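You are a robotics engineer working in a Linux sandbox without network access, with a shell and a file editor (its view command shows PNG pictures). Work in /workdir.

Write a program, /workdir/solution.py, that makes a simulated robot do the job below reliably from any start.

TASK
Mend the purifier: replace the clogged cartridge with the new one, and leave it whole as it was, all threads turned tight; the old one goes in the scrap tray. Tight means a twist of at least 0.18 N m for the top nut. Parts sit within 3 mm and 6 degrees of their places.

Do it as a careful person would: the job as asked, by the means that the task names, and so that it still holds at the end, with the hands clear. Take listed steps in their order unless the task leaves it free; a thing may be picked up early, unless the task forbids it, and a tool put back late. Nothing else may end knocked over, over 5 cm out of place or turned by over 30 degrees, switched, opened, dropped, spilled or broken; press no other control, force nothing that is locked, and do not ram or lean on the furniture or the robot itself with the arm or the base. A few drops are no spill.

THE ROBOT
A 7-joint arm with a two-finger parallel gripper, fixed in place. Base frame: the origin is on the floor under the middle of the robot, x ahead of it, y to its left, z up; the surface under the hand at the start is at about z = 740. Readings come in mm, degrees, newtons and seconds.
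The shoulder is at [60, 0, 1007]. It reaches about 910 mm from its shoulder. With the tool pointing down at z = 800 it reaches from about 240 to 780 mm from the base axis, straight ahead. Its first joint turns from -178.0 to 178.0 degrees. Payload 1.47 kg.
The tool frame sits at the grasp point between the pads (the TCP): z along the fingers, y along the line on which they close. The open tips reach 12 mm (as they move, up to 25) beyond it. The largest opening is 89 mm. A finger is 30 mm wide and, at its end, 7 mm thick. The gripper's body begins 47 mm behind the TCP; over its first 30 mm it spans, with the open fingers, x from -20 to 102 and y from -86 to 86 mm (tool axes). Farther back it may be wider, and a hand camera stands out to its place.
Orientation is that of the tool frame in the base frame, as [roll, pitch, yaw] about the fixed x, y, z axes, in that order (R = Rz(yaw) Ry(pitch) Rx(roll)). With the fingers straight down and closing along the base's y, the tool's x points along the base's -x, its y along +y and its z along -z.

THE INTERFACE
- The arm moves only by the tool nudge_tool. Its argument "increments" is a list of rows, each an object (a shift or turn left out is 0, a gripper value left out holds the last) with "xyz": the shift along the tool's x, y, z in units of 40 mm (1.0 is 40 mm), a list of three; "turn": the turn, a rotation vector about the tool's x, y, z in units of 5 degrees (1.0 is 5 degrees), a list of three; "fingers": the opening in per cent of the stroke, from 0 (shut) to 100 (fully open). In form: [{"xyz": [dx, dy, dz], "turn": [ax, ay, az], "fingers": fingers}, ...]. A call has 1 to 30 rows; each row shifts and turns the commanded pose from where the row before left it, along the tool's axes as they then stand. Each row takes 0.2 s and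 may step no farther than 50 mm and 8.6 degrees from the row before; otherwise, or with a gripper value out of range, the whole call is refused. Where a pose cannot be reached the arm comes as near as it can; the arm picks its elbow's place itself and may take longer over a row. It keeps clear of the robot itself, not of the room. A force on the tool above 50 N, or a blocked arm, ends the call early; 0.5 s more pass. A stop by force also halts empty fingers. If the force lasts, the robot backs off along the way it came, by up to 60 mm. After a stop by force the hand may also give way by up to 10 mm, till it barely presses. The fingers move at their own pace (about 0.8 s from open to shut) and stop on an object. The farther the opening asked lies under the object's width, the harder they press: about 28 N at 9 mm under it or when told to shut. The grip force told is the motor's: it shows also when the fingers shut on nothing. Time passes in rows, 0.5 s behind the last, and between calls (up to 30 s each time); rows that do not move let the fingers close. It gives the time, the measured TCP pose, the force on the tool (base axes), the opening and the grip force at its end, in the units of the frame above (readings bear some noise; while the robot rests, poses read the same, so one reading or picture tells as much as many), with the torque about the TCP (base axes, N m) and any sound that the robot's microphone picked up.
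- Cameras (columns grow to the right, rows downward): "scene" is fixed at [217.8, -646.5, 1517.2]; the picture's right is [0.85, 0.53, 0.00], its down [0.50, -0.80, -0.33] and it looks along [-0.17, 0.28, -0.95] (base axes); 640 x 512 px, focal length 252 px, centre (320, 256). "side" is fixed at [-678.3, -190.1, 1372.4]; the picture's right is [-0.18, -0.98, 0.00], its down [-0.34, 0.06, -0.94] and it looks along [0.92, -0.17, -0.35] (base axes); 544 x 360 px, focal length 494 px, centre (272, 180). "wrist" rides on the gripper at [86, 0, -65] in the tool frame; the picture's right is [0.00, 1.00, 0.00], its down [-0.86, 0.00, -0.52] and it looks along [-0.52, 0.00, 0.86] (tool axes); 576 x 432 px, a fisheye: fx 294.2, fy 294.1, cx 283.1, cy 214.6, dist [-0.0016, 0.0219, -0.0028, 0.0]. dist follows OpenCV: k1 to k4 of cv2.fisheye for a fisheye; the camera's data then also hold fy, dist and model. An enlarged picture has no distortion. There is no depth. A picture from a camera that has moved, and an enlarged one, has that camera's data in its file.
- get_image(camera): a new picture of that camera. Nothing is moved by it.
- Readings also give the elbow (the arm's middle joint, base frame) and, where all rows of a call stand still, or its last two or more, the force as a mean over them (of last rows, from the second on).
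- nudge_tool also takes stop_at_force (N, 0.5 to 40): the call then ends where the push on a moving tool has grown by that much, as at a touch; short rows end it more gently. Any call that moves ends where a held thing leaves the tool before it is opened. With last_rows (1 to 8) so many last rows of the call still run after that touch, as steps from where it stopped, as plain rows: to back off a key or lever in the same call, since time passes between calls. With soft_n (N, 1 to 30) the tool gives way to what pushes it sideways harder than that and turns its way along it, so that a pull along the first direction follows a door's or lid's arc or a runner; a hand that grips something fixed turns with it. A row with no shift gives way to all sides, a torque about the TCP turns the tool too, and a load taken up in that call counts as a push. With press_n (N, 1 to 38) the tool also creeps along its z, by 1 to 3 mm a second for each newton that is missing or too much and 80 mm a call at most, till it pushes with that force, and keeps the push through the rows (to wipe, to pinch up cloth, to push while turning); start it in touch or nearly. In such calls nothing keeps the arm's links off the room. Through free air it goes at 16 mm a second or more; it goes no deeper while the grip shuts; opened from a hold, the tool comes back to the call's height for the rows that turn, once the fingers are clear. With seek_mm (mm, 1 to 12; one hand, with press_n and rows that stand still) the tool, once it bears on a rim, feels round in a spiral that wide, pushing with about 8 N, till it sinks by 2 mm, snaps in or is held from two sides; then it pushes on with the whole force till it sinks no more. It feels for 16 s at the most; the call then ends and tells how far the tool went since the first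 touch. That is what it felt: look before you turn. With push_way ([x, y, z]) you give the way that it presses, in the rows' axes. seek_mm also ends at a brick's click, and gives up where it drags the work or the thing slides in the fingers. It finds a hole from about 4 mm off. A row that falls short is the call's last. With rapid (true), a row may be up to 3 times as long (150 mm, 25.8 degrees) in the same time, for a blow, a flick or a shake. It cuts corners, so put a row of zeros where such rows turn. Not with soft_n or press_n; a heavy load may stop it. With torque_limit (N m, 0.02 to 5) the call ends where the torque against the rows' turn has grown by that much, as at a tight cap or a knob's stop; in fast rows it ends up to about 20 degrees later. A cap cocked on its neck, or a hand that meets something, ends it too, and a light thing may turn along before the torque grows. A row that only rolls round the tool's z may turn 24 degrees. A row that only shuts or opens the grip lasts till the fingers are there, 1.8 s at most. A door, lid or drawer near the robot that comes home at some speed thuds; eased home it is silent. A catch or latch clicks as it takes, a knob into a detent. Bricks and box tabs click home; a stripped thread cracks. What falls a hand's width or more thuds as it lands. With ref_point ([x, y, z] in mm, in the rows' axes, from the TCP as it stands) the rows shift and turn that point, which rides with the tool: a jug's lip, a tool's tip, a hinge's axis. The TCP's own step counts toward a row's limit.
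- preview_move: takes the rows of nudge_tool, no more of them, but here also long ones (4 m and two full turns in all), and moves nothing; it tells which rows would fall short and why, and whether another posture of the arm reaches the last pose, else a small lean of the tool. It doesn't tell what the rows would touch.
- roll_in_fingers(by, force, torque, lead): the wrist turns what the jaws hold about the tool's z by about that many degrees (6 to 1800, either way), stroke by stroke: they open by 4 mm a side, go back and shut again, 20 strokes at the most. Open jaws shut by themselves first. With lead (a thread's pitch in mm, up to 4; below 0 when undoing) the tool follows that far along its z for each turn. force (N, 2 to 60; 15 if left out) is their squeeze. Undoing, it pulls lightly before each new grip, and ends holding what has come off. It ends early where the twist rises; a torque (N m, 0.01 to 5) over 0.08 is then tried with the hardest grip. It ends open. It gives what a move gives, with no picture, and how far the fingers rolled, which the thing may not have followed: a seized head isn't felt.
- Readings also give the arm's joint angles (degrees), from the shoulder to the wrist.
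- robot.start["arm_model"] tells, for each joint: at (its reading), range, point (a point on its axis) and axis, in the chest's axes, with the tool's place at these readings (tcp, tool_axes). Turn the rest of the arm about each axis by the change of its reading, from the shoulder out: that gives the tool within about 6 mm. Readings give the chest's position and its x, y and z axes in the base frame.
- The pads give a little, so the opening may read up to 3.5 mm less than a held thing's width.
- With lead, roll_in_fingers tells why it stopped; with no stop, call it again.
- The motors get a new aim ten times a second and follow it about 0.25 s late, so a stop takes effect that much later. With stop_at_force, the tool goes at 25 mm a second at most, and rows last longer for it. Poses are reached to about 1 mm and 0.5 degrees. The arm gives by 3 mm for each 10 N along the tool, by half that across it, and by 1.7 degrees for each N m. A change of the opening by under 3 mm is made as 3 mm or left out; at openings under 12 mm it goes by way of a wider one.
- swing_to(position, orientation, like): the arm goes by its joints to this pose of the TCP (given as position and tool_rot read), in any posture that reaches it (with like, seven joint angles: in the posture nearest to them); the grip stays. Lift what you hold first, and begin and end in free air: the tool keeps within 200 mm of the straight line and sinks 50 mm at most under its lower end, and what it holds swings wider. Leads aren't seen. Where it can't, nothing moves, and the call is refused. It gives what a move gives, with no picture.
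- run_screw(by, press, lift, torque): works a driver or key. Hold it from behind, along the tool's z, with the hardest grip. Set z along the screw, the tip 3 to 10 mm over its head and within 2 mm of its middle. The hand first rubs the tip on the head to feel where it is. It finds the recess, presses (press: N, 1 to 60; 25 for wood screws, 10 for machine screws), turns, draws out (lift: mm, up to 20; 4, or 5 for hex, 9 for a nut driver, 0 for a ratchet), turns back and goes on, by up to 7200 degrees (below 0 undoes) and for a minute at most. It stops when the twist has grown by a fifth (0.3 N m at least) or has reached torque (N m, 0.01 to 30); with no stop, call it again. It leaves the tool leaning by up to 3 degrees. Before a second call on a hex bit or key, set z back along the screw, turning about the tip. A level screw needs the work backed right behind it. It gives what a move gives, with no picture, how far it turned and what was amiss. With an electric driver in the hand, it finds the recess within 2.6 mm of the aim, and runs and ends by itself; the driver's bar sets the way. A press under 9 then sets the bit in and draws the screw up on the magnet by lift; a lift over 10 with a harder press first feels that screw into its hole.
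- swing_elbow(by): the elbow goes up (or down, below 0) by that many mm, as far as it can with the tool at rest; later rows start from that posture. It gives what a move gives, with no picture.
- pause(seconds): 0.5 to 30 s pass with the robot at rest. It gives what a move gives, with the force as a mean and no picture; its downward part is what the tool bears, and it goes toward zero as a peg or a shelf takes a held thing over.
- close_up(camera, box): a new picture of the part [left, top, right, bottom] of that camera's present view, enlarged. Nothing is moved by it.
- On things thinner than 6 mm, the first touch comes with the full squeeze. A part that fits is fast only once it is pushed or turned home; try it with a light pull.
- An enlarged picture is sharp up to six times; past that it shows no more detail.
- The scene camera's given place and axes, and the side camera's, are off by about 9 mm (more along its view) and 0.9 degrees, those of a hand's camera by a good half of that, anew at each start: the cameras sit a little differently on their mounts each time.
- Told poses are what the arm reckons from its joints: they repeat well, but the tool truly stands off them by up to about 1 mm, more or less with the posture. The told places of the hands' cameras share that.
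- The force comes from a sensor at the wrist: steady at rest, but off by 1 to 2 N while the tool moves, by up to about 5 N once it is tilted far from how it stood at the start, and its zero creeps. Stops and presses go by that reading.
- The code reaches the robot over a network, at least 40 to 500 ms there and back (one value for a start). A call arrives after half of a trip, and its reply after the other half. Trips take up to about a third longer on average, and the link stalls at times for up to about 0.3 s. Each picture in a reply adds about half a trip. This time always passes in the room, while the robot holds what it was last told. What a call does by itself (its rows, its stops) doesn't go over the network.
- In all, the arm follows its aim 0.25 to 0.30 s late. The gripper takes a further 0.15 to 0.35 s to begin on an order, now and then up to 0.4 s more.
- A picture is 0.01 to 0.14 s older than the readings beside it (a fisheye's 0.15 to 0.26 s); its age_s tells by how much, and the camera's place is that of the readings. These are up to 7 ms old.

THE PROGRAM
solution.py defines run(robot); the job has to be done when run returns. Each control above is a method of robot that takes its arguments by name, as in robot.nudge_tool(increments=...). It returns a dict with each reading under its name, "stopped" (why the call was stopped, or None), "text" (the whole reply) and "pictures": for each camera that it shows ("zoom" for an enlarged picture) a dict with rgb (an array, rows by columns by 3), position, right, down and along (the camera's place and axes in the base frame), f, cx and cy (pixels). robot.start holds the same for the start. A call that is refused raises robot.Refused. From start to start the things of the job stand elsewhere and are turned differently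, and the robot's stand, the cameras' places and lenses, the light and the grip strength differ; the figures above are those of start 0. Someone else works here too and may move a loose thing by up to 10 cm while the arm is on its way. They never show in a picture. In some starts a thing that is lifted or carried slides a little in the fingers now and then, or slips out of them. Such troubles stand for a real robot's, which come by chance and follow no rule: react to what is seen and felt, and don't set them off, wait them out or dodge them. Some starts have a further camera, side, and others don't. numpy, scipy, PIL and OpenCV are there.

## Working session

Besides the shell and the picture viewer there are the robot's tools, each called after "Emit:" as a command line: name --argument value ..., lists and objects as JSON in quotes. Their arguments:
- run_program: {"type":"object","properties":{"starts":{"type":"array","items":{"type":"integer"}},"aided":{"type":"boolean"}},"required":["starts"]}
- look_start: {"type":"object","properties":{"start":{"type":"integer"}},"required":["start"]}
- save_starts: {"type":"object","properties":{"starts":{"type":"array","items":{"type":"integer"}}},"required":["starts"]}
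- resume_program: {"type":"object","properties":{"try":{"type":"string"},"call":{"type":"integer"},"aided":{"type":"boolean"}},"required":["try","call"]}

Start 0 reads:
time_s: 0.0
position: [64.1, -458.3, 1168.5]
tool_rot: [-180.0, 0.0, 180.0]
ft_force: [0.0, 0.0, 0.0]
moment: [0.0, 0.0, 0.0]
width: 88.7
finger_force: 0.1
joint angles: [-89.3, -0.4, -0.1, 84.0, 0.0, 96.4, 90.6]
elbow: [59.9, -50.9, 1300.0]
chest position: [0.1, 0.0, 1006.9]
chest axes: [[1.0, -0.0002, 0.0], [0.0002, 1.0, 0.0], [0.0, 0.0, 1.0]]
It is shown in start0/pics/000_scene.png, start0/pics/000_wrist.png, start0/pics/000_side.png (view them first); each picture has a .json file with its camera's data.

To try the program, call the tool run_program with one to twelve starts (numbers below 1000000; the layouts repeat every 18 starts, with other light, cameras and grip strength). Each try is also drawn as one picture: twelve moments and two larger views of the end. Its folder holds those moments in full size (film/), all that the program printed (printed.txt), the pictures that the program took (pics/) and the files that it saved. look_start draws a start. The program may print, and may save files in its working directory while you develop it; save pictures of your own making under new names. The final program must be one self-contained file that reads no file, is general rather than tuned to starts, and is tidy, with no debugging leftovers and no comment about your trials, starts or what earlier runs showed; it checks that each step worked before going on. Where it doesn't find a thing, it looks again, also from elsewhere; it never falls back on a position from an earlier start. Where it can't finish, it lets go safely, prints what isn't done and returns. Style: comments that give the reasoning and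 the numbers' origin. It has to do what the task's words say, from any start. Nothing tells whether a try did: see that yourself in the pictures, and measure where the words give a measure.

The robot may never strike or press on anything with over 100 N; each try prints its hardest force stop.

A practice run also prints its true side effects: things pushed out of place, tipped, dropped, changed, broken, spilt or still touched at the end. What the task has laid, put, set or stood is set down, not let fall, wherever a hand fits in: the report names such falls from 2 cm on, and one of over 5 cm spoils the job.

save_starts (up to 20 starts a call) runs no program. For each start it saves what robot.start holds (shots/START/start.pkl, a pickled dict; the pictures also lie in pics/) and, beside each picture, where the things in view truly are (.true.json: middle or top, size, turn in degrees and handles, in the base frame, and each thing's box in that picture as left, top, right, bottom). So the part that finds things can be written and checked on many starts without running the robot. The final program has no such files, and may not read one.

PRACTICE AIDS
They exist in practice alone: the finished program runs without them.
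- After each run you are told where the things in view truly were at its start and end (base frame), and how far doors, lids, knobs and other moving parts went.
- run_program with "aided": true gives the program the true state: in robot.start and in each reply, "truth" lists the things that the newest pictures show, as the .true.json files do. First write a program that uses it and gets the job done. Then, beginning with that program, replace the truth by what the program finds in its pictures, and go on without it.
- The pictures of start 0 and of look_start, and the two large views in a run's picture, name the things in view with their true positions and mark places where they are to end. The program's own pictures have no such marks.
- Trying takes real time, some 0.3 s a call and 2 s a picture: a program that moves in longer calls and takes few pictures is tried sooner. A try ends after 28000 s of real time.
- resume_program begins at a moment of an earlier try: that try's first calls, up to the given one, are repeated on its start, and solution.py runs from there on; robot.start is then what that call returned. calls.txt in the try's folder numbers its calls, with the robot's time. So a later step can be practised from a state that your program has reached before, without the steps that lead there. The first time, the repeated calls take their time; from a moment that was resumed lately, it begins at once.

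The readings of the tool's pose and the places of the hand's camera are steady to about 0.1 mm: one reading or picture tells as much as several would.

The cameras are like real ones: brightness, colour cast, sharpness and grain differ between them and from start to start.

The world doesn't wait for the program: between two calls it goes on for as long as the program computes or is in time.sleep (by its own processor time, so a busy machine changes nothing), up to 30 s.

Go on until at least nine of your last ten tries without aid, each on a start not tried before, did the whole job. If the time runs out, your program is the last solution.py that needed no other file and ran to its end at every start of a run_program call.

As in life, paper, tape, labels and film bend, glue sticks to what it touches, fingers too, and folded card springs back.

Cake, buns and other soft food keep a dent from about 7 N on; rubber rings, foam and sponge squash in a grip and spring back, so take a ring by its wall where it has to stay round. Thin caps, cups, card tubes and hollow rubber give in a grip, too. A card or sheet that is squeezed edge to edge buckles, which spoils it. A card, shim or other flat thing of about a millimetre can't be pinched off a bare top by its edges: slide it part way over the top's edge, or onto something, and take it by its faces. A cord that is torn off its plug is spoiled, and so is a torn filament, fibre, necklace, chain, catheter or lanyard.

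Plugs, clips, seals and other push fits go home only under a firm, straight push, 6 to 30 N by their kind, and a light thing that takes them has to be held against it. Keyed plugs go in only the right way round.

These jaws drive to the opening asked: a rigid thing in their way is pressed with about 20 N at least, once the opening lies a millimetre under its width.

```bash
cd /workdir; ls -laR . | head -50; cat start0/pics/*.json; nproc; free -g; python3 -V; python3 -c "import cv2, scipy, numpy; print(cv2.__version__, scipy.__version__, numpy.__version__)"
```

```text
.:
total 16
drwxr-xr-x  4 agent agent 4096 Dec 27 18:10 .
drwxr-xr-x 22 root  root  4096 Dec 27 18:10 ..
drwxr-xr-x  2 agent agent 4096 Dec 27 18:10 pics
drwxr-xr-x  3 agent agent 4096 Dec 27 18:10 start0

./pics:
total 8
drwxr-xr-x 2 agent agent 4096 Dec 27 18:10 .
drwxr-xr-x 4 agent agent 4096 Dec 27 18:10 ..

./start0:
total 12
drwxr-xr-x 3 agent agent 4096 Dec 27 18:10 .
drwxr-xr-x 4 agent agent 4096 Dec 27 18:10 ..
drwxr-xr-x 2 agent agent 4096 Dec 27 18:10 pics

./start0/pics:
total 1020
drwxr-xr-x 2 agent agent   4096 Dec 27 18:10 .
drwxr-xr-x 3 agent agent   4096 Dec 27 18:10 ..
-rw-r--r-- 1 agent agent    194 Jan  1  1970 000_scene.json
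-rw-r--r-- 1 agent agent 474497 Jan  1  1970 000_scene.png
-rw-r--r-- 1 agent agent    197 Jan  1  1970 000_side.json
-rw-r--r-- 1 agent agent 275331 Jan  1  1970 000_side.png
-rw-r--r-- 1 agent agent    268 Jan  1  1970 000_wrist.json
-rw-r--r-- 1 agent agent 266558 Jan  1  1970 000_wrist.png
{"position": [217.8, -646.5, 1517.2], "right": [0.847, 0.5317, 0.0], "down": [0.5026, -0.8007, -0.326], "along": [-0.1733, 0.2761, -0.9454], "f": 251.9, "cx": 320.0, "cy": 256.0, "age_s": 0.044}{"position": [-678.3, -190.1, 1372.4], "right": [-0.181, -0.9835, 0.0], "down": [-0.3395, 0.0625, -0.9385], "along": [0.923, -0.1699, -0.3452], "f": 494.5, "cx": 272.0, "cy": 180.0, "age_s": 0.056}{"position": [-21.8, -457.5, 1232.7], "right": [-0.0005, 1.0, 0.0002], "down": [0.8554, 0.0003, 0.5181], "along": [0.5181, 0.0004, -0.8554], "f": 294.2, "cx": 283.1, "cy": 214.6, "fy": 294.1, "dist": [-0.0016, 0.0219, -0.0028, 0.0], "model": "fisheye", "age_s": 0.215}2
               total        used        free      shared  buff/cache   available
Mem:               3           0           3           0           0           3
Swap:              0           0           0
Python 3.13.15
4.12.0 1.16.1 2.3.5
```

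View /workdir/start0/pics/000_scene.png

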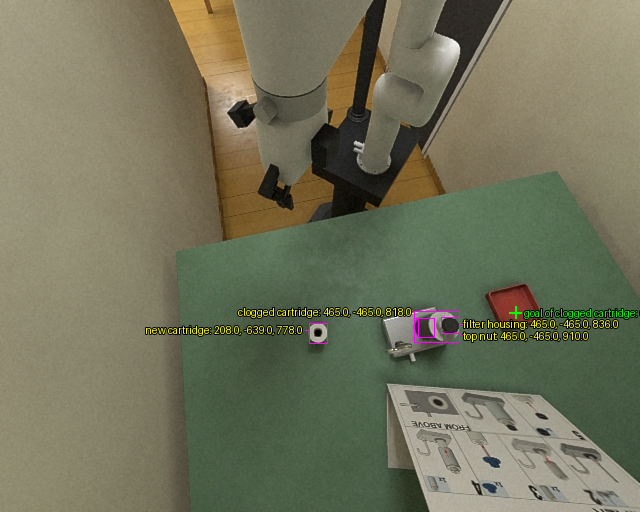

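View /workdir/start0/pics/000_wrist.png

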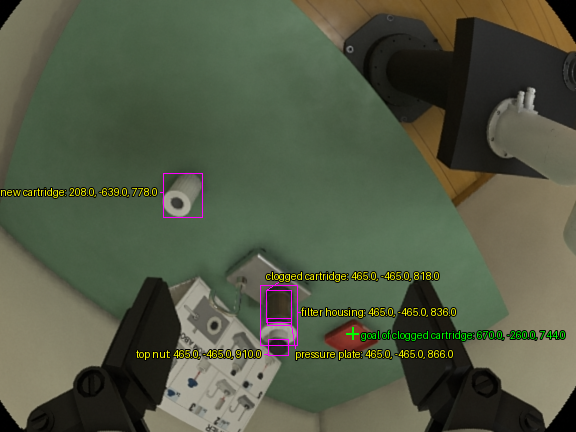

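View /workdir/start0/pics/000_side.png

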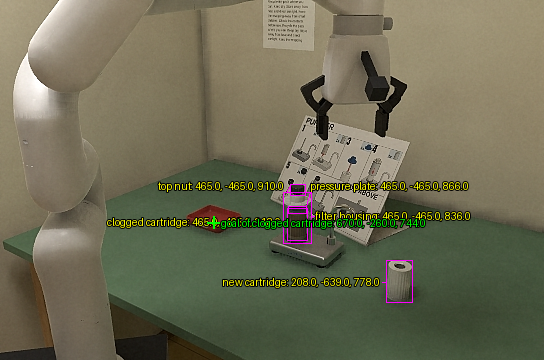

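Emit:
save_starts --starts '[0,1,2,3,4,5,6,7,8,9,10,11,12,13,14,15,16,17]'

```text
shots/0: start.pkl, pics/000_scene.true.json, pics/000_wrist.true.json, pics/000_side.true.json
shots/1: start.pkl, pics/000_scene.true.json, pics/000_wrist.true.json, pics/000_side.true.json
shots/2: start.pkl, pics/000_scene.true.json, pics/000_wrist.true.json, pics/000_side.true.json
shots/3: start.pkl, pics/000_scene.true.json, pics/000_wrist.true.json, pics/000_side.true.json
shots/4: start.pkl, pics/000_scene.true.json, pics/000_wrist.true.json, pics/000_side.true.json
shots/5: start.pkl, pics/000_scene.true.json, pics/000_wrist.true.json, pics/000_side.true.json
shots/6: start.pkl, pics/000_scene.true.json, pics/000_wrist.true.json, pics/000_side.true.json
shots/7: start.pkl, pics/000_scene.true.json, pics/000_wrist.true.json, pics/000_side.true.json
shots/8: start.pkl, pics/000_scene.true.json, pics/000_wrist.true.json, pics/000_side.true.json
shots/9: start.pkl, pics/000_scene.true.json, pics/000_wrist.true.json, pics/000_side.true.json
shots/10: start.pkl, pics/000_scene.true.json, pics/000_wrist.true.json, pics/000_side.true.json
shots/11: start.pkl, pics/000_scene.true.json, pics/000_wrist.true.json, pics/000_side.true.json
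shots/12: start.pkl, pics/000_scene.true.json, pics/000_wrist.true.json, pics/000_side.true.json
shots/13: start.pkl, pics/000_scene.true.json, pics/000_wrist.true.json, pics/000_side.true.json
shots/14: start.pkl, pics/000_scene.true.json, pics/000_wrist.true.json, pics/000_side.true.json
shots/15: start.pkl, pics/000_scene.true.json, pics/000_wrist.true.json, pics/000_side.true.json
shots/16: start.pkl, pics/000_scene.true.json, pics/000_wrist.true.json, pics/000_side.true.json
shots/17: start.pkl, pics/000_scene.true.json, pics/000_wrist.true.json, pics/000_side.true.json
```

```bash
cd /workdir; ls shots/0 shots/0/pics; for f in shots/0/pics/*.true.json; do echo $f; cat $f; echo; done; python3 -c "
import pickle
s=pickle.load(open('shots/0/start.pkl','rb'))
for k,v in s.items():
    if k=='pictures':
        for c,p in v.items(): print(c,{a:(b.shape if a=='rgb' else b) for a,b in p.items()})
    else: print(k,':',v)
"
```

```text
shots/0:
pics
start.pkl

shots/0/pics:
000_scene.json
000_scene.png
000_scene.true.json
000_side.json
000_side.png
000_side.true.json
000_wrist.json
000_wrist.png
000_wrist.true.json
shots/0/pics/000_scene.true.json
{"time_s": 0.0, "things": [{"name": "new cartridge", "centre": [208.0, -639.0, 778.0], "size": [50.0, 50.0, 76.0], "yaw": 14.0, "tilt": 0, "foot_top_z": [740.0, 816.0], "box": [309, 323, 327, 343]}, {"name": "pressure plate", "centre": [465.0, -465.0, 866.0], "size": [48.0, 48.0, 20.0], "yaw": -135.0, "tilt": 0, "foot_top_z": [856.0, 876.0]}, {"name": "filter housing", "centre": [465.0, -465.0, 836.0], "size": [72.0, 72.0, 128.0], "yaw": -135.0, "tilt": 0, "foot_top_z": [772.0, 900.0], "box": [414, 311, 459, 342]}, {"name": "top nut", "centre": [465.0, -465.0, 910.0], "size": [36.0, 36.0, 20.0], "yaw": -135.0, "tilt": 0, "foot_top_z":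 [900.0, 920.0], "box": [441, 317, 459, 333]}, {"name": "clogged cartridge", "centre": [465.0, -465.0, 818.0], "size": [50.0, 50.0, 76.0], "yaw": -135.0, "tilt": 0, "foot_top_z": [780.0, 856.0], "box": [418, 318, 434, 337]}, {"name": "scrap tray", "top": [670.0, -260.0, 744.0], "size": [124.0, 104.0], "yaw": -135.0}]}
shots/0/pics/000_side.true.json
{"time_s": 0.0, "things": [{"name": "new cartridge", "centre": [208.0, -639.0, 778.0], "size": [50.0, 50.0, 76.0], "yaw": 14.0, "tilt": 0, "foot_top_z": [740.0, 816.0], "box": [386, 260, 412, 302]}, {"name": "pressure plate", "centre": [465.0, -465.0, 866.0], "size": [48.0, 48.0, 20.0], "yaw": -135.0, "tilt": 0, "foot_top_z": [856.0, 876.0], "box": [288, 206, 306, 213]}, {"name": "filter housing", "centre": [465.0, -465.0, 836.0], "size": [72.0, 72.0, 128.0], "yaw": -135.0, "tilt": 0, "foot_top_z": [772.0, 900.0], "box": [283, 192, 311, 243]}, {"name": "top nut", "centre": [465.0, -465.0, 910.0], "size": [36.0, 36.0, 20.0], "yaw": -135.0, "tilt": 0, "foot_top_z": [900.0, 920.0], "box": [290, 184, 305, 195]}, {"name": "clogged cartridge", "centre": [465.0, -465.0, 818.0], "size": [50.0, 50.0, 76.0], "yaw": -135.0, "tilt": 0, "foot_top_z": [780.0, 856.0], "box": [287, 208, 307, 240]}, {"name": "scrap tray", "top": [670.0, -260.0, 744.0], "size": [124.0, 104.0], "yaw": -135.0}]}
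shots/0/pics/000_wrist.true.json
{"time_s": 0.0, "things": [{"name": "new cartridge", "centre": [208.0, -639.0, 778.0], "size": [50.0, 50.0, 76.0], "yaw": 14.0, "tilt": 0, "foot_top_z": [740.0, 816.0], "box": [163, 173, 202, 217]}, {"name": "pressure plate", "centre": [465.0, -465.0, 866.0], "size": [48.0, 48.0, 20.0], "yaw": -135.0, "tilt": 0, "foot_top_z": [856.0, 876.0], "box": [267, 318, 291, 325]}, {"name": "filter housing", "centre": [465.0, -465.0, 836.0], "size": [72.0, 72.0, 128.0], "yaw": -135.0, "tilt": 0, "foot_top_z": [772.0, 900.0], "box": [260, 285, 297, 345]}, {"name": "top nut", "centre": [465.0, -465.0, 910.0], "size": [36.0, 36.0, 20.0], "yaw": -135.0, "tilt": 0, "foot_top_z": [900.0, 920.0], "box": [268, 339, 288, 355]}, {"name": "clogged cartridge", "centre": [465.0, -465.0, 818.0], "size": [50.0, 50.0, 76.0], "yaw": -135.0, "tilt": 0, "foot_top_z": [780.0, 856.0], "box": [266, 290, 291, 322]}, {"name": "scrap tray", "top": [670.0, -260.0, 744.0], "size": [124.0, 104.0], "yaw": -135.0}]}
stopped : None
text : time_s: 0.0
position: [64.1, -458.3, 1168.5]
tool_rot: [-180.0, 0.0, 180.0]
ft_force: [0.0, 0.0, 0.0]
moment: [0.0, 0.0, 0.0]
width: 88.7
finger_force: 0.1
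joint angles: [-89.3, -0.4, -0.1, 84.0, 0.0, 96.4, 90.6]
elbow: [59.9, -50.9, 1300.0]
chest position: [0.1, 0.0, 1006.9]
chest axes: [[1.0, -0.0002, 0.0], [0.0002, 1.0, 0.0], [0.0, 0.0, 1.0]]
time_s : 0.0
position : [64.1, -458.3, 1168.5]
tool_rot : [-180.0, 0.0, 180.0]
ft_force : [0.0, 0.0, 0.0]
moment : [0.0, 0.0, 0.0]
width : 88.7
finger_force : 0.1
joint angles : [-89.3, -0.4, -0.1, 84.0, 0.0, 96.4, 90.6]
elbow : [59.9, -50.9, 1300.0]
chest position : [0.1, 0.0, 1006.9]
chest axes : [[1.0, -0.0002, 0.0], [0.0002, 1.0, 0.0], [0.0, 0.0, 1.0]]
scene {'position': array([ 217.8, -646.5, 1517.2]), 'right': array([0.847 , 0.5317, 0.    ]), 'down': array([ 0.5026, -0.8007, -0.326 ]), 'along': array([-0.1733,  0.2761, -0.9454]), 'f': 251.9, 'cx': 320.0, 'cy': 256.0, 'age_s': 0.044, 'rgb': (512, 640, 3)}
wrist {'position': array([ -21.8, -457.5, 1232.7]), 'right': array([-5.e-04,  1.e+00,  2.e-04]), 'down': array([8.554e-01, 3.000e-04, 5.181e-01]), 'along': array([ 5.181e-01,  4.000e-04, -8.554e-01]), 'f': 294.2, 'cx': 283.1, 'cy': 214.6, 'fy': 294.1, 'dist': array([-0.0016,  0.0219, -0.0028,  0.    ]), 'model': 'fisheye', 'age_s': 0.215, 'rgb': (432, 576, 3)}
side {'position': array([-678.3, -190.1, 1372.4]), 'right': array([-0.181 , -0.9835,  0.    ]), 'down': array([-0.3395,  0.0625, -0.9385]), 'along': array([ 0.923 , -0.1699, -0.3452]), 'f': 494.5, 'cx': 272.0, 'cy': 180.0, 'age_s': 0.056, 'rgb': (360, 544, 3)}
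arm_model : {'at': [-89.33, -0.35, -0.12, 83.97, 0.0, 96.41, 90.56], 'range': [[-175.0, 175.0], [-116.0, 118.0], [-175.0, 175.0], [-3.0, 181.0], [-175.0, 175.0], [-95.0, 178.0], [-175.0, 175.0]], 'point': [[60.0, 0.0, 0.0], [60.0, 0.0, 0.0], [60.0, 1.8, 293.0], [60.5, -50.7, 293.3], [63.7, -382.5, 408.4], [63.7, -382.5, 408.4], [64.4, -458.4, 311.3]], 'axis': [[0.0, 0.0, 1.0], [0.9999, 0.0116, 0.0], [-0.0001, 0.0061, 1.0], [1.0, 0.0096, 0.0], [0.0095, -0.9938, 0.1111], [1.0, 0.0096, 0.0001], [0.0001, 0.0006, -1.0]], 'slides': [False, False, False, False, False, False, False], 'tcp': [64.4, -458.3, 161.5], 'tool_axes': [[-1.0, 0.0002, -0.0001], [0.0002, 1.0, 0.0006], [0.0001, 0.0006, -1.0]]}
```

```bash
cd /workdir; cat > summ.py <<'E'
import pickle,json,glob,sys
import numpy as np
for i in range(18):
    s=pickle.load(open(f'shots/{i}/start.pkl','rb'))
    th={}
    for f in glob.glob(f'shots/{i}/pics/*.true.json'):
        for t in json.load(open(f))['things']: th[t['name']]=t
    print(i,s['position'],s['tool_rot'],s['joint angles'],s['chest position'],list(s['pictures']), s['pictures']['scene']['position'])
    for n,t in th.items(): print('     ',n,t.get('centre',t.get('top')),t['size'],t['yaw'],t.get('foot_top_z'))
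E
python3 summ.py
python3 -c "
from PIL import Image
for c,(w,h) in dict(scene=(640,512),wrist=(576,432)).items():
  for k in range(2):
    M=Image.new('RGB',(w*3,h*3))
    for j in range(9):
        M.paste(Image.open(f'shots/{k*9+j}/pics/000_{c}.png').resize((w,h)),(j%3*w,j//3*h))
    M.save(f'/tmp/m_{c}{k}.png')
"
```

```text
0 [64.1, -458.3, 1168.5] [-180.0, 0.0, 180.0] [-89.3, -0.4, -0.1, 84.0, 0.0, 96.4, 90.6] [0.1, 0.0, 1006.9] ['scene', 'wrist', 'side'] [ 217.8 -646.5 1517.2]
      new cartridge [208.0, -639.0, 778.0] [50.0, 50.0, 76.0] 14.0 [740.0, 816.0]
      pressure plate [465.0, -465.0, 866.0] [48.0, 48.0, 20.0] -135.0 [856.0, 876.0]
      filter housing [465.0, -465.0, 836.0] [72.0, 72.0, 128.0] -135.0 [772.0, 900.0]
      top nut [465.0, -465.0, 910.0] [36.0, 36.0, 20.0] -135.0 [900.0, 920.0]
      clogged cartridge [465.0, -465.0, 818.0] [50.0, 50.0, 76.0] -135.0 [780.0, 856.0]
      scrap tray [670.0, -260.0, 744.0] [124.0, 104.0] -135.0 None
1 [423.5, -172.5, 1182.2] [-180.0, 0.0, 180.0] [-46.6, -11.1, 17.9, 92.4, 3.4, 98.2, 151.5] [-0.0, -0.2, 1006.9] ['scene', 'wrist', 'side'] [ 403.4 -643.9 1518.5]
      new cartridge [231.0, -473.0, 778.0] [50.0, 50.0, 76.0] 99.0 [740.0, 816.0]
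      pressure plate [394.0, -607.0, 866.0] [48.0, 48.0, 20.0] -135.0 [856.0, 876.0]
      filter housing [394.0, -607.0, 836.0] [72.0, 72.0, 128.0] -135.0 [772.0, 900.0]
      top nut [394.0, -607.0, 910.0] [36.0, 36.0, 20.0] -135.0 [900.0, 920.0]
      clogged cartridge [394.0, -607.0, 818.0] [50.0, 50.0, 76.0] -135.0 [780.0, 856.0]
      scrap tray [600.0, -402.0, 744.0] [124.0, 104.0] -135.0 None
2 [379.6, -96.7, 1097.6] [-180.0, 0.0, -179.9] [-80.0, -42.5, 41.0, 119.9, 26.4, 94.2, 134.7] [0.0, -0.0, 1007.0] ['scene', 'wrist', 'side'] [  58.   495.7 1360.3]
      new cartridge [673.0, -275.0, 778.0] [50.0, 50.0, 76.0] -101.0 [740.0, 816.0]
      pressure plate [658.0, -50.0, 866.0] [48.0, 48.0, 20.0] -90.0 [856.0, 876.0]
      filter housing [658.0, -50.0, 836.0] [72.0, 72.0, 128.0] -90.0 [772.0, 900.0]
      top nut [658.0, -50.0, 910.0] [36.0, 36.0, 20.0] -90.0 [900.0, 920.0]
      clogged cartridge [658.0, -50.0, 818.0] [50.0, 50.0, 76.0] -90.0 [780.0, 856.0]
      scrap tray [658.0, 240.0, 744.0] [124.0, 104.0] -90.0 None
      purifier base [668.0, -100.0, 825.0] [211.0, 130.0, 171.0] -90.0 [740.0, 911.0]
3 [307.8, -345.7, 1198.5] [180.0, 0.0, -180.0] [-54.3, -4.8, -0.1, 83.7, 0.0, 101.0, 125.6] [0.0, 0.0, 1007.1] ['scene', 'wrist', 'side'] [  53.3  488.3 1365.3]
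      new cartridge [507.0, -514.0, 778.0] [50.0, 50.0, 76.0] -133.0 [740.0, 816.0]
      pressure plate [607.0, -324.0, 866.0] [48.0, 48.0, 20.0] -135.0 [856.0, 876.0]
      filter housing [607.0, -324.0, 836.0] [72.0, 72.0, 128.0] -135.0 [772.0, 900.0]
      top nut [607.0, -324.0, 910.0] [36.0, 36.0, 20.0] -135.0 [900.0, 920.0]
      clogged cartridge [607.0, -324.0, 818.0] [50.0, 50.0, 76.0] -135.0 [780.0, 856.0]
      scrap tray [812.0, -119.0, 744.0] [124.0, 104.0] -135.0 None
4 [355.8, 296.6, 1188.5] [-180.0, 0.1, 180.0] [44.3, -6.9, 0.7, 87.8, 0.0, 99.1, -135.0] [-0.0, -0.1, 1007.0] ['scene', 'wrist', 'side'] [ 224.2 -489.7 1362.9]
      new cartridge [661.0, -229.0, 778.0] [50.0, 50.0, 76.0] -34.0 [740.0, 816.0]
      pressure plate [658.0, 100.0, 866.0] [48.0, 48.0, 20.0] -90.0 [856.0, 876.0]
      filter housing [658.0, 100.0, 836.0] [72.0, 72.0, 128.0] -90.0 [772.0, 900.0]
      top nut [658.0, 100.0, 910.0] [36.0, 36.0, 20.0] -90.0 [900.0, 920.0]
      clogged cartridge [658.0, 100.0, 818.0] [50.0, 50.0, 76.0] -90.0 [780.0, 856.0]
      scrap tray [658.0, 390.0, 744.0] [124.0, 104.0] -90.0 None
5 [361.7, 77.3, 1172.9] [179.8, 0.0, 179.9] [74.6, -39.3, -34.5, 107.8, -21.7, 104.9, -139.2] [-0.0, 0.2, 1007.0] ['scene', 'wrist', 'side'] [ 223.9 -490.7 1521.5]
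      new cartridge [713.0, -331.0, 778.0] [50.0, 50.0, 76.0] -122.0 [740.0, 816.0]
      pressure plate [658.0, 0.0, 866.0] [48.0, 48.0, 20.0] -90.0 [856.0, 876.0]
      filter housing [658.0, 0.0, 836.0] [72.0, 72.0, 128.0] -90.0 [772.0, 900.0]
      top nut [658.0, 0.0, 910.0] [36.0, 36.0, 20.0] -90.0 [900.0, 920.0]
      clogged cartridge [658.0, 0.0, 818.0] [50.0, 50.0, 76.0] -90.0 [780.0, 856.0]
      scrap tray [658.0, 290.0, 744.0] [124.0, 104.0] -90.0 None
6 [104.6, -469.7, 1107.2] [-179.9, 0.1, -180.0] [-79.5, -0.9, -5.0, 94.9, 0.0, 85.8, 95.4] [0.0, -0.1, 1006.9] ['scene', 'wrist', 'side'] [ 219.1 -642.8 1518.7]
      new cartridge [126.0, -536.0, 778.0] [50.0, 50.0, 76.0] -58.0 [740.0, 816.0]
      pressure plate [395.0, -536.0, 866.0] [48.0, 48.0, 20.0] -135.0 [856.0, 876.0]
      filter housing [395.0, -536.0, 836.0] [72.0, 72.0, 128.0] -135.0 [772.0, 900.0]
      top nut [395.0, -536.0, 910.0] [36.0, 36.0, 20.0] -135.0 [900.0, 920.0]
      clogged cartridge [395.0, -536.0, 818.0] [50.0, 50.0, 76.0] -135.0 [780.0, 856.0]
      scrap tray [600.0, -331.0, 744.0] [124.0, 104.0] -135.0 None
      purifier base [366.0, -579.0, 825.0] [211.0, 130.0, 171.0] -135.0 [740.0, 911.0]
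7 [391.1, 5.6, 1136.4] [180.0, 0.0, 180.0] [-77.8, -49.3, 43.4, 111.6, 32.8, 105.8, 143.8] [0.0, -0.0, 1007.1] ['scene', 'wrist', 'side'] [  61.2  498.1 1363.4]
      new cartridge [718.0, -246.0, 778.0] [50.0, 50.0, 76.0] 154.0 [740.0, 816.0]
      pressure plate [708.0, 50.0, 866.0] [48.0, 48.0, 20.0] -90.0 [856.0, 876.0]
      filter housing [708.0, 50.0, 836.0] [72.0, 72.0, 128.0] -90.0 [772.0, 900.0]
      top nut [708.0, 50.0, 910.0] [36.0, 36.0, 20.0] -90.0 [900.0, 920.0]
      clogged cartridge [708.0, 50.0, 818.0] [50.0, 50.0, 76.0] -90.0 [780.0, 856.0]
      scrap tray [708.0, 340.0, 744.0] [124.0, 104.0] -90.0 None
8 [391.2, 10.5, 1177.0] [180.0, 0.0, 179.9] [-78.5, -45.2, 42.5, 102.9, 30.9, 110.7, 146.4] [-0.1, 0.1, 1007.2] ['scene', 'wrist', 'side'] [ 227.1 -493.5 1360.8]
      new cartridge [503.0, -534.0, 778.0] [50.0, 50.0, 76.0] 144.0 [740.0, 816.0]
      pressure plate [608.0, -250.0, 866.0] [48.0, 48.0, 20.0] -90.0 [856.0, 876.0]
      filter housing [608.0, -250.0, 836.0] [72.0, 72.0, 128.0] -90.0 [772.0, 900.0]
      top nut [608.0, -250.0, 910.0] [36.0, 36.0, 20.0] -90.0 [900.0, 920.0]
      clogged cartridge [608.0, -250.0, 818.0] [50.0, 50.0, 76.0] -90.0 [780.0, 856.0]
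      scrap tray [608.0, 40.0, 744.0] [124.0, 104.0] -90.0 None
9 [391.9, -245.7, 1193.6] [180.0, 0.1, -180.0] [-36.3, -7.7, -0.2, 87.6, 0.0, 100.0, 143.6] [-0.1, -0.1, 1006.9] ['scene', 'wrist', 'side'] [  55.2  640.5 1522.3]
      new cartridge [239.0, -801.0, 778.0] [50.0, 50.0, 76.0] -85.0 [740.0, 816.0]
      pressure plate [395.0, -536.0, 866.0] [48.0, 48.0, 20.0] -135.0 [856.0, 876.0]
      filter housing [395.0, -536.0, 836.0] [72.0, 72.0, 128.0] -135.0 [772.0, 900.0]
      top nut [395.0, -536.0, 910.0] [36.0, 36.0, 20.0] -135.0 [900.0, 920.0]
      clogged cartridge [395.0, -536.0, 818.0] [50.0, 50.0, 76.0] -135.0 [780.0, 856.0]
      scrap tray [600.0, -331.0, 744.0] [124.0, 104.0] -135.0 None
10 [363.2, 391.5, 1122.8] [180.0, 0.0, 180.0] [49.8, 4.6, 2.6, 85.8, -0.2, 89.5, -127.5] [-0.1, -0.0, 1006.9] ['scene', 'wrist', 'side'] [ 403.3 -490.6 1361.2]
      new cartridge [470.0, -223.0, 778.0] [50.0, 50.0, 76.0] -62.0 [740.0, 816.0]
      pressure plate [658.0, 100.0, 866.0] [48.0, 48.0, 20.0] -90.0 [856.0, 876.0]
      filter housing [658.0, 100.0, 836.0] [72.0, 72.0, 128.0] -90.0 [772.0, 900.0]
      top nut [658.0, 100.0, 910.0] [36.0, 36.0, 20.0] -90.0 [900.0, 920.0]
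      clogged cartridge [658.0, 100.0, 818.0] [50.0, 50.0, 76.0] -90.0 [780.0, 856.0]
      scrap tray [658.0, 390.0, 744.0] [124.0, 104.0] -90.0 None
11 [382.0, -47.5, 1097.7] [-180.0, -0.1, -179.9] [-85.6, -53.5, 44.2, 119.6, 34.9, 102.0, 132.5] [-0.2, -0.1, 1007.1] ['scene', 'wrist', 'side'] [  57.1 -495.5 1359.5]
      new cartridge [239.0, -592.0, 778.0] [50.0, 50.0, 76.0] -168.0 [740.0, 816.0]
      pressure plate [430.0, -571.0, 866.0] [48.0, 48.0, 20.0] -135.0 [856.0, 876.0]
      filter housing [430.0, -571.0, 836.0] [72.0, 72.0, 128.0] -135.0 [772.0, 900.0]
      top nut [430.0, -571.0, 910.0] [36.0, 36.0, 20.0] -135.0 [900.0, 920.0]
      clogged cartridge [430.0, -571.0, 818.0] [50.0, 50.0, 76.0] -135.0 [780.0, 856.0]
      scrap tray [635.0, -366.0, 744.0] [124.0, 104.0] -135.0 None
12 [183.9, -354.9, 1095.9] [180.0, 0.0, -180.0] [-70.5, -19.6, -0.1, 115.5, -0.1, 84.1, 109.3] [-0.1, -0.2, 1007.0] ['scene', 'wrist', 'side'] [ 226.4 -646.3 1518.8]
      new cartridge [245.0, -629.0, 778.0] [50.0, 50.0, 76.0] 10.0 [740.0, 816.0]
      pressure plate [430.0, -501.0, 866.0] [48.0, 48.0, 20.0] -135.0 [856.0, 876.0]
      filter housing [430.0, -501.0, 836.0] [72.0, 72.0, 128.0] -135.0 [772.0, 900.0]
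      top nut [430.0, -501.0, 910.0] [36.0, 36.0, 20.0] -135.0 [900.0, 920.0]
      clogged cartridge [430.0, -501.0, 818.0] [50.0, 50.0, 76.0] -135.0 [780.0, 856.0]
      scrap tray [635.0, -296.0, 744.0] [124.0, 104.0] -135.0 None
      purifier base [401.0, -543.0, 825.0] [211.0, 130.0, 171.0] -135.0 [740.0, 911.0]
13 [-17.8, -362.3, 1185.0] [180.0, 0.1, 179.9] [-102.3, -16.3, 0.1, 97.5, 0.1, 98.8, 77.9] [-0.0, -0.0, 1007.1] ['scene', 'wrist', 'side'] [  51.5 -496.4 1517. ]
      new cartridge [204.0, -651.0, 778.0] [50.0, 50.0, 76.0] -138.0 [740.0, 816.0]
      pressure plate [465.0, -536.0, 866.0] [48.0, 48.0, 20.0] -135.0 [856.0, 876.0]
      filter housing [465.0, -536.0, 836.0] [72.0, 72.0, 128.0] -135.0 [772.0, 900.0]
      top nut [465.0, -536.0, 910.0] [36.0, 36.0, 20.0] -135.0 [900.0, 920.0]
      clogged cartridge [465.0, -536.0, 818.0] [50.0, 50.0, 76.0] -135.0 [780.0, 856.0]
      scrap tray [670.0, -331.0, 744.0] [124.0, 104.0] -135.0 None
14 [212.1, -430.0, 1170.0] [-180.0, 0.0, -179.9] [-69.2, -0.7, -1.3, 84.2, 0.0, 96.6, 109.3] [-0.2, 0.1, 1006.9] ['scene', 'wrist', 'side'] [ 398.  -644.3 1518. ]
      new cartridge [134.0, -687.0, 778.0] [50.0, 50.0, 76.0] -55.0 [740.0, 816.0]
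      filter housing [394.0, -536.0, 836.0] [72.0, 72.0, 128.0] -135.0 [772.0, 900.0]
      top nut [394.0, -536.0, 910.0] [36.0, 36.0, 20.0] -135.0 [900.0, 920.0]
      clogged cartridge [394.0, -536.0, 818.0] [50.0, 50.0, 76.0] -135.0 [780.0, 856.0]
      scrap tray [600.0, -331.0, 744.0] [124.0, 104.0] -135.0 None
15 [391.4, 11.1, 1122.5] [-179.9, 0.1, -180.0] [69.7, -43.7, -41.2, 115.2, -27.5, 99.2, -147.5] [0.0, -0.3, 1006.9] ['scene', 'wrist', 'side'] [  58.3  644.5 1361.1]
      new cartridge [773.0, 265.0, 778.0] [50.0, 50.0, 76.0] 136.0 [740.0, 816.0]
      pressure plate [607.0, 395.0, 866.0] [48.0, 48.0, 20.0] -45.0 [856.0, 876.0]
      filter housing [607.0, 395.0, 836.0] [72.0, 72.0, 128.0] -45.0 [772.0, 900.0]
      top nut [607.0, 395.0, 910.0] [36.0, 36.0, 20.0] -45.0 [900.0, 920.0]
      clogged cartridge [607.0, 395.0, 818.0] [50.0, 50.0, 76.0] -45.0 [780.0, 856.0]
      scrap tray [402.0, 600.0, 744.0] [124.0, 104.0] -45.0 None
16 [365.1, 58.0, 1194.1] [-180.0, 0.0, 179.9] [74.5, -38.4, -35.3, 102.8, -22.3, 108.7, -141.8] [-0.1, 0.1, 1007.1] ['scene', 'wrist', 'side'] [ 226.3  494.9 1519.4]
      new cartridge [603.0, -47.0, 778.0] [50.0, 50.0, 76.0] -121.0 [740.0, 816.0]
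      pressure plate [658.0, 200.0, 866.0] [48.0, 48.0, 20.0] -90.0 [856.0, 876.0]
      filter housing [658.0, 200.0, 836.0] [72.0, 72.0, 128.0] -90.0 [772.0, 900.0]
      top nut [658.0, 200.0, 910.0] [36.0, 36.0, 20.0] -90.0 [900.0, 920.0]
      clogged cartridge [658.0, 200.0, 818.0] [50.0, 50.0, 76.0] -90.0 [780.0, 856.0]
      scrap tray [658.0, 490.0, 744.0] [124.0, 104.0] -90.0 None
17 [400.3, 181.4, 1109.4] [-180.0, 0.0, 180.0] [69.2, -21.5, -32.6, 111.0, -11.4, 87.4, -141.0] [0.0, 0.1, 1006.9] ['scene', 'wrist', 'side'] [ 228.7 -643.8 1522.3]
      new cartridge [534.0, -209.0, 778.0] [50.0, 50.0, 76.0] 169.0 [740.0, 816.0]
      pressure plate [708.0, -150.0, 866.0] [48.0, 48.0, 20.0] -90.0 [856.0, 876.0]
      filter housing [708.0, -150.0, 836.0] [72.0, 72.0, 128.0] -90.0 [772.0, 900.0]
      top nut [708.0, -150.0, 910.0] [36.0, 36.0, 20.0] -90.0 [900.0, 920.0]
      clogged cartridge [708.0, -150.0, 818.0] [50.0, 50.0, 76.0] -90.0 [780.0, 856.0]
      scrap tray [708.0, 140.0, 744.0] [124.0, 104.0] -90.0 None
```

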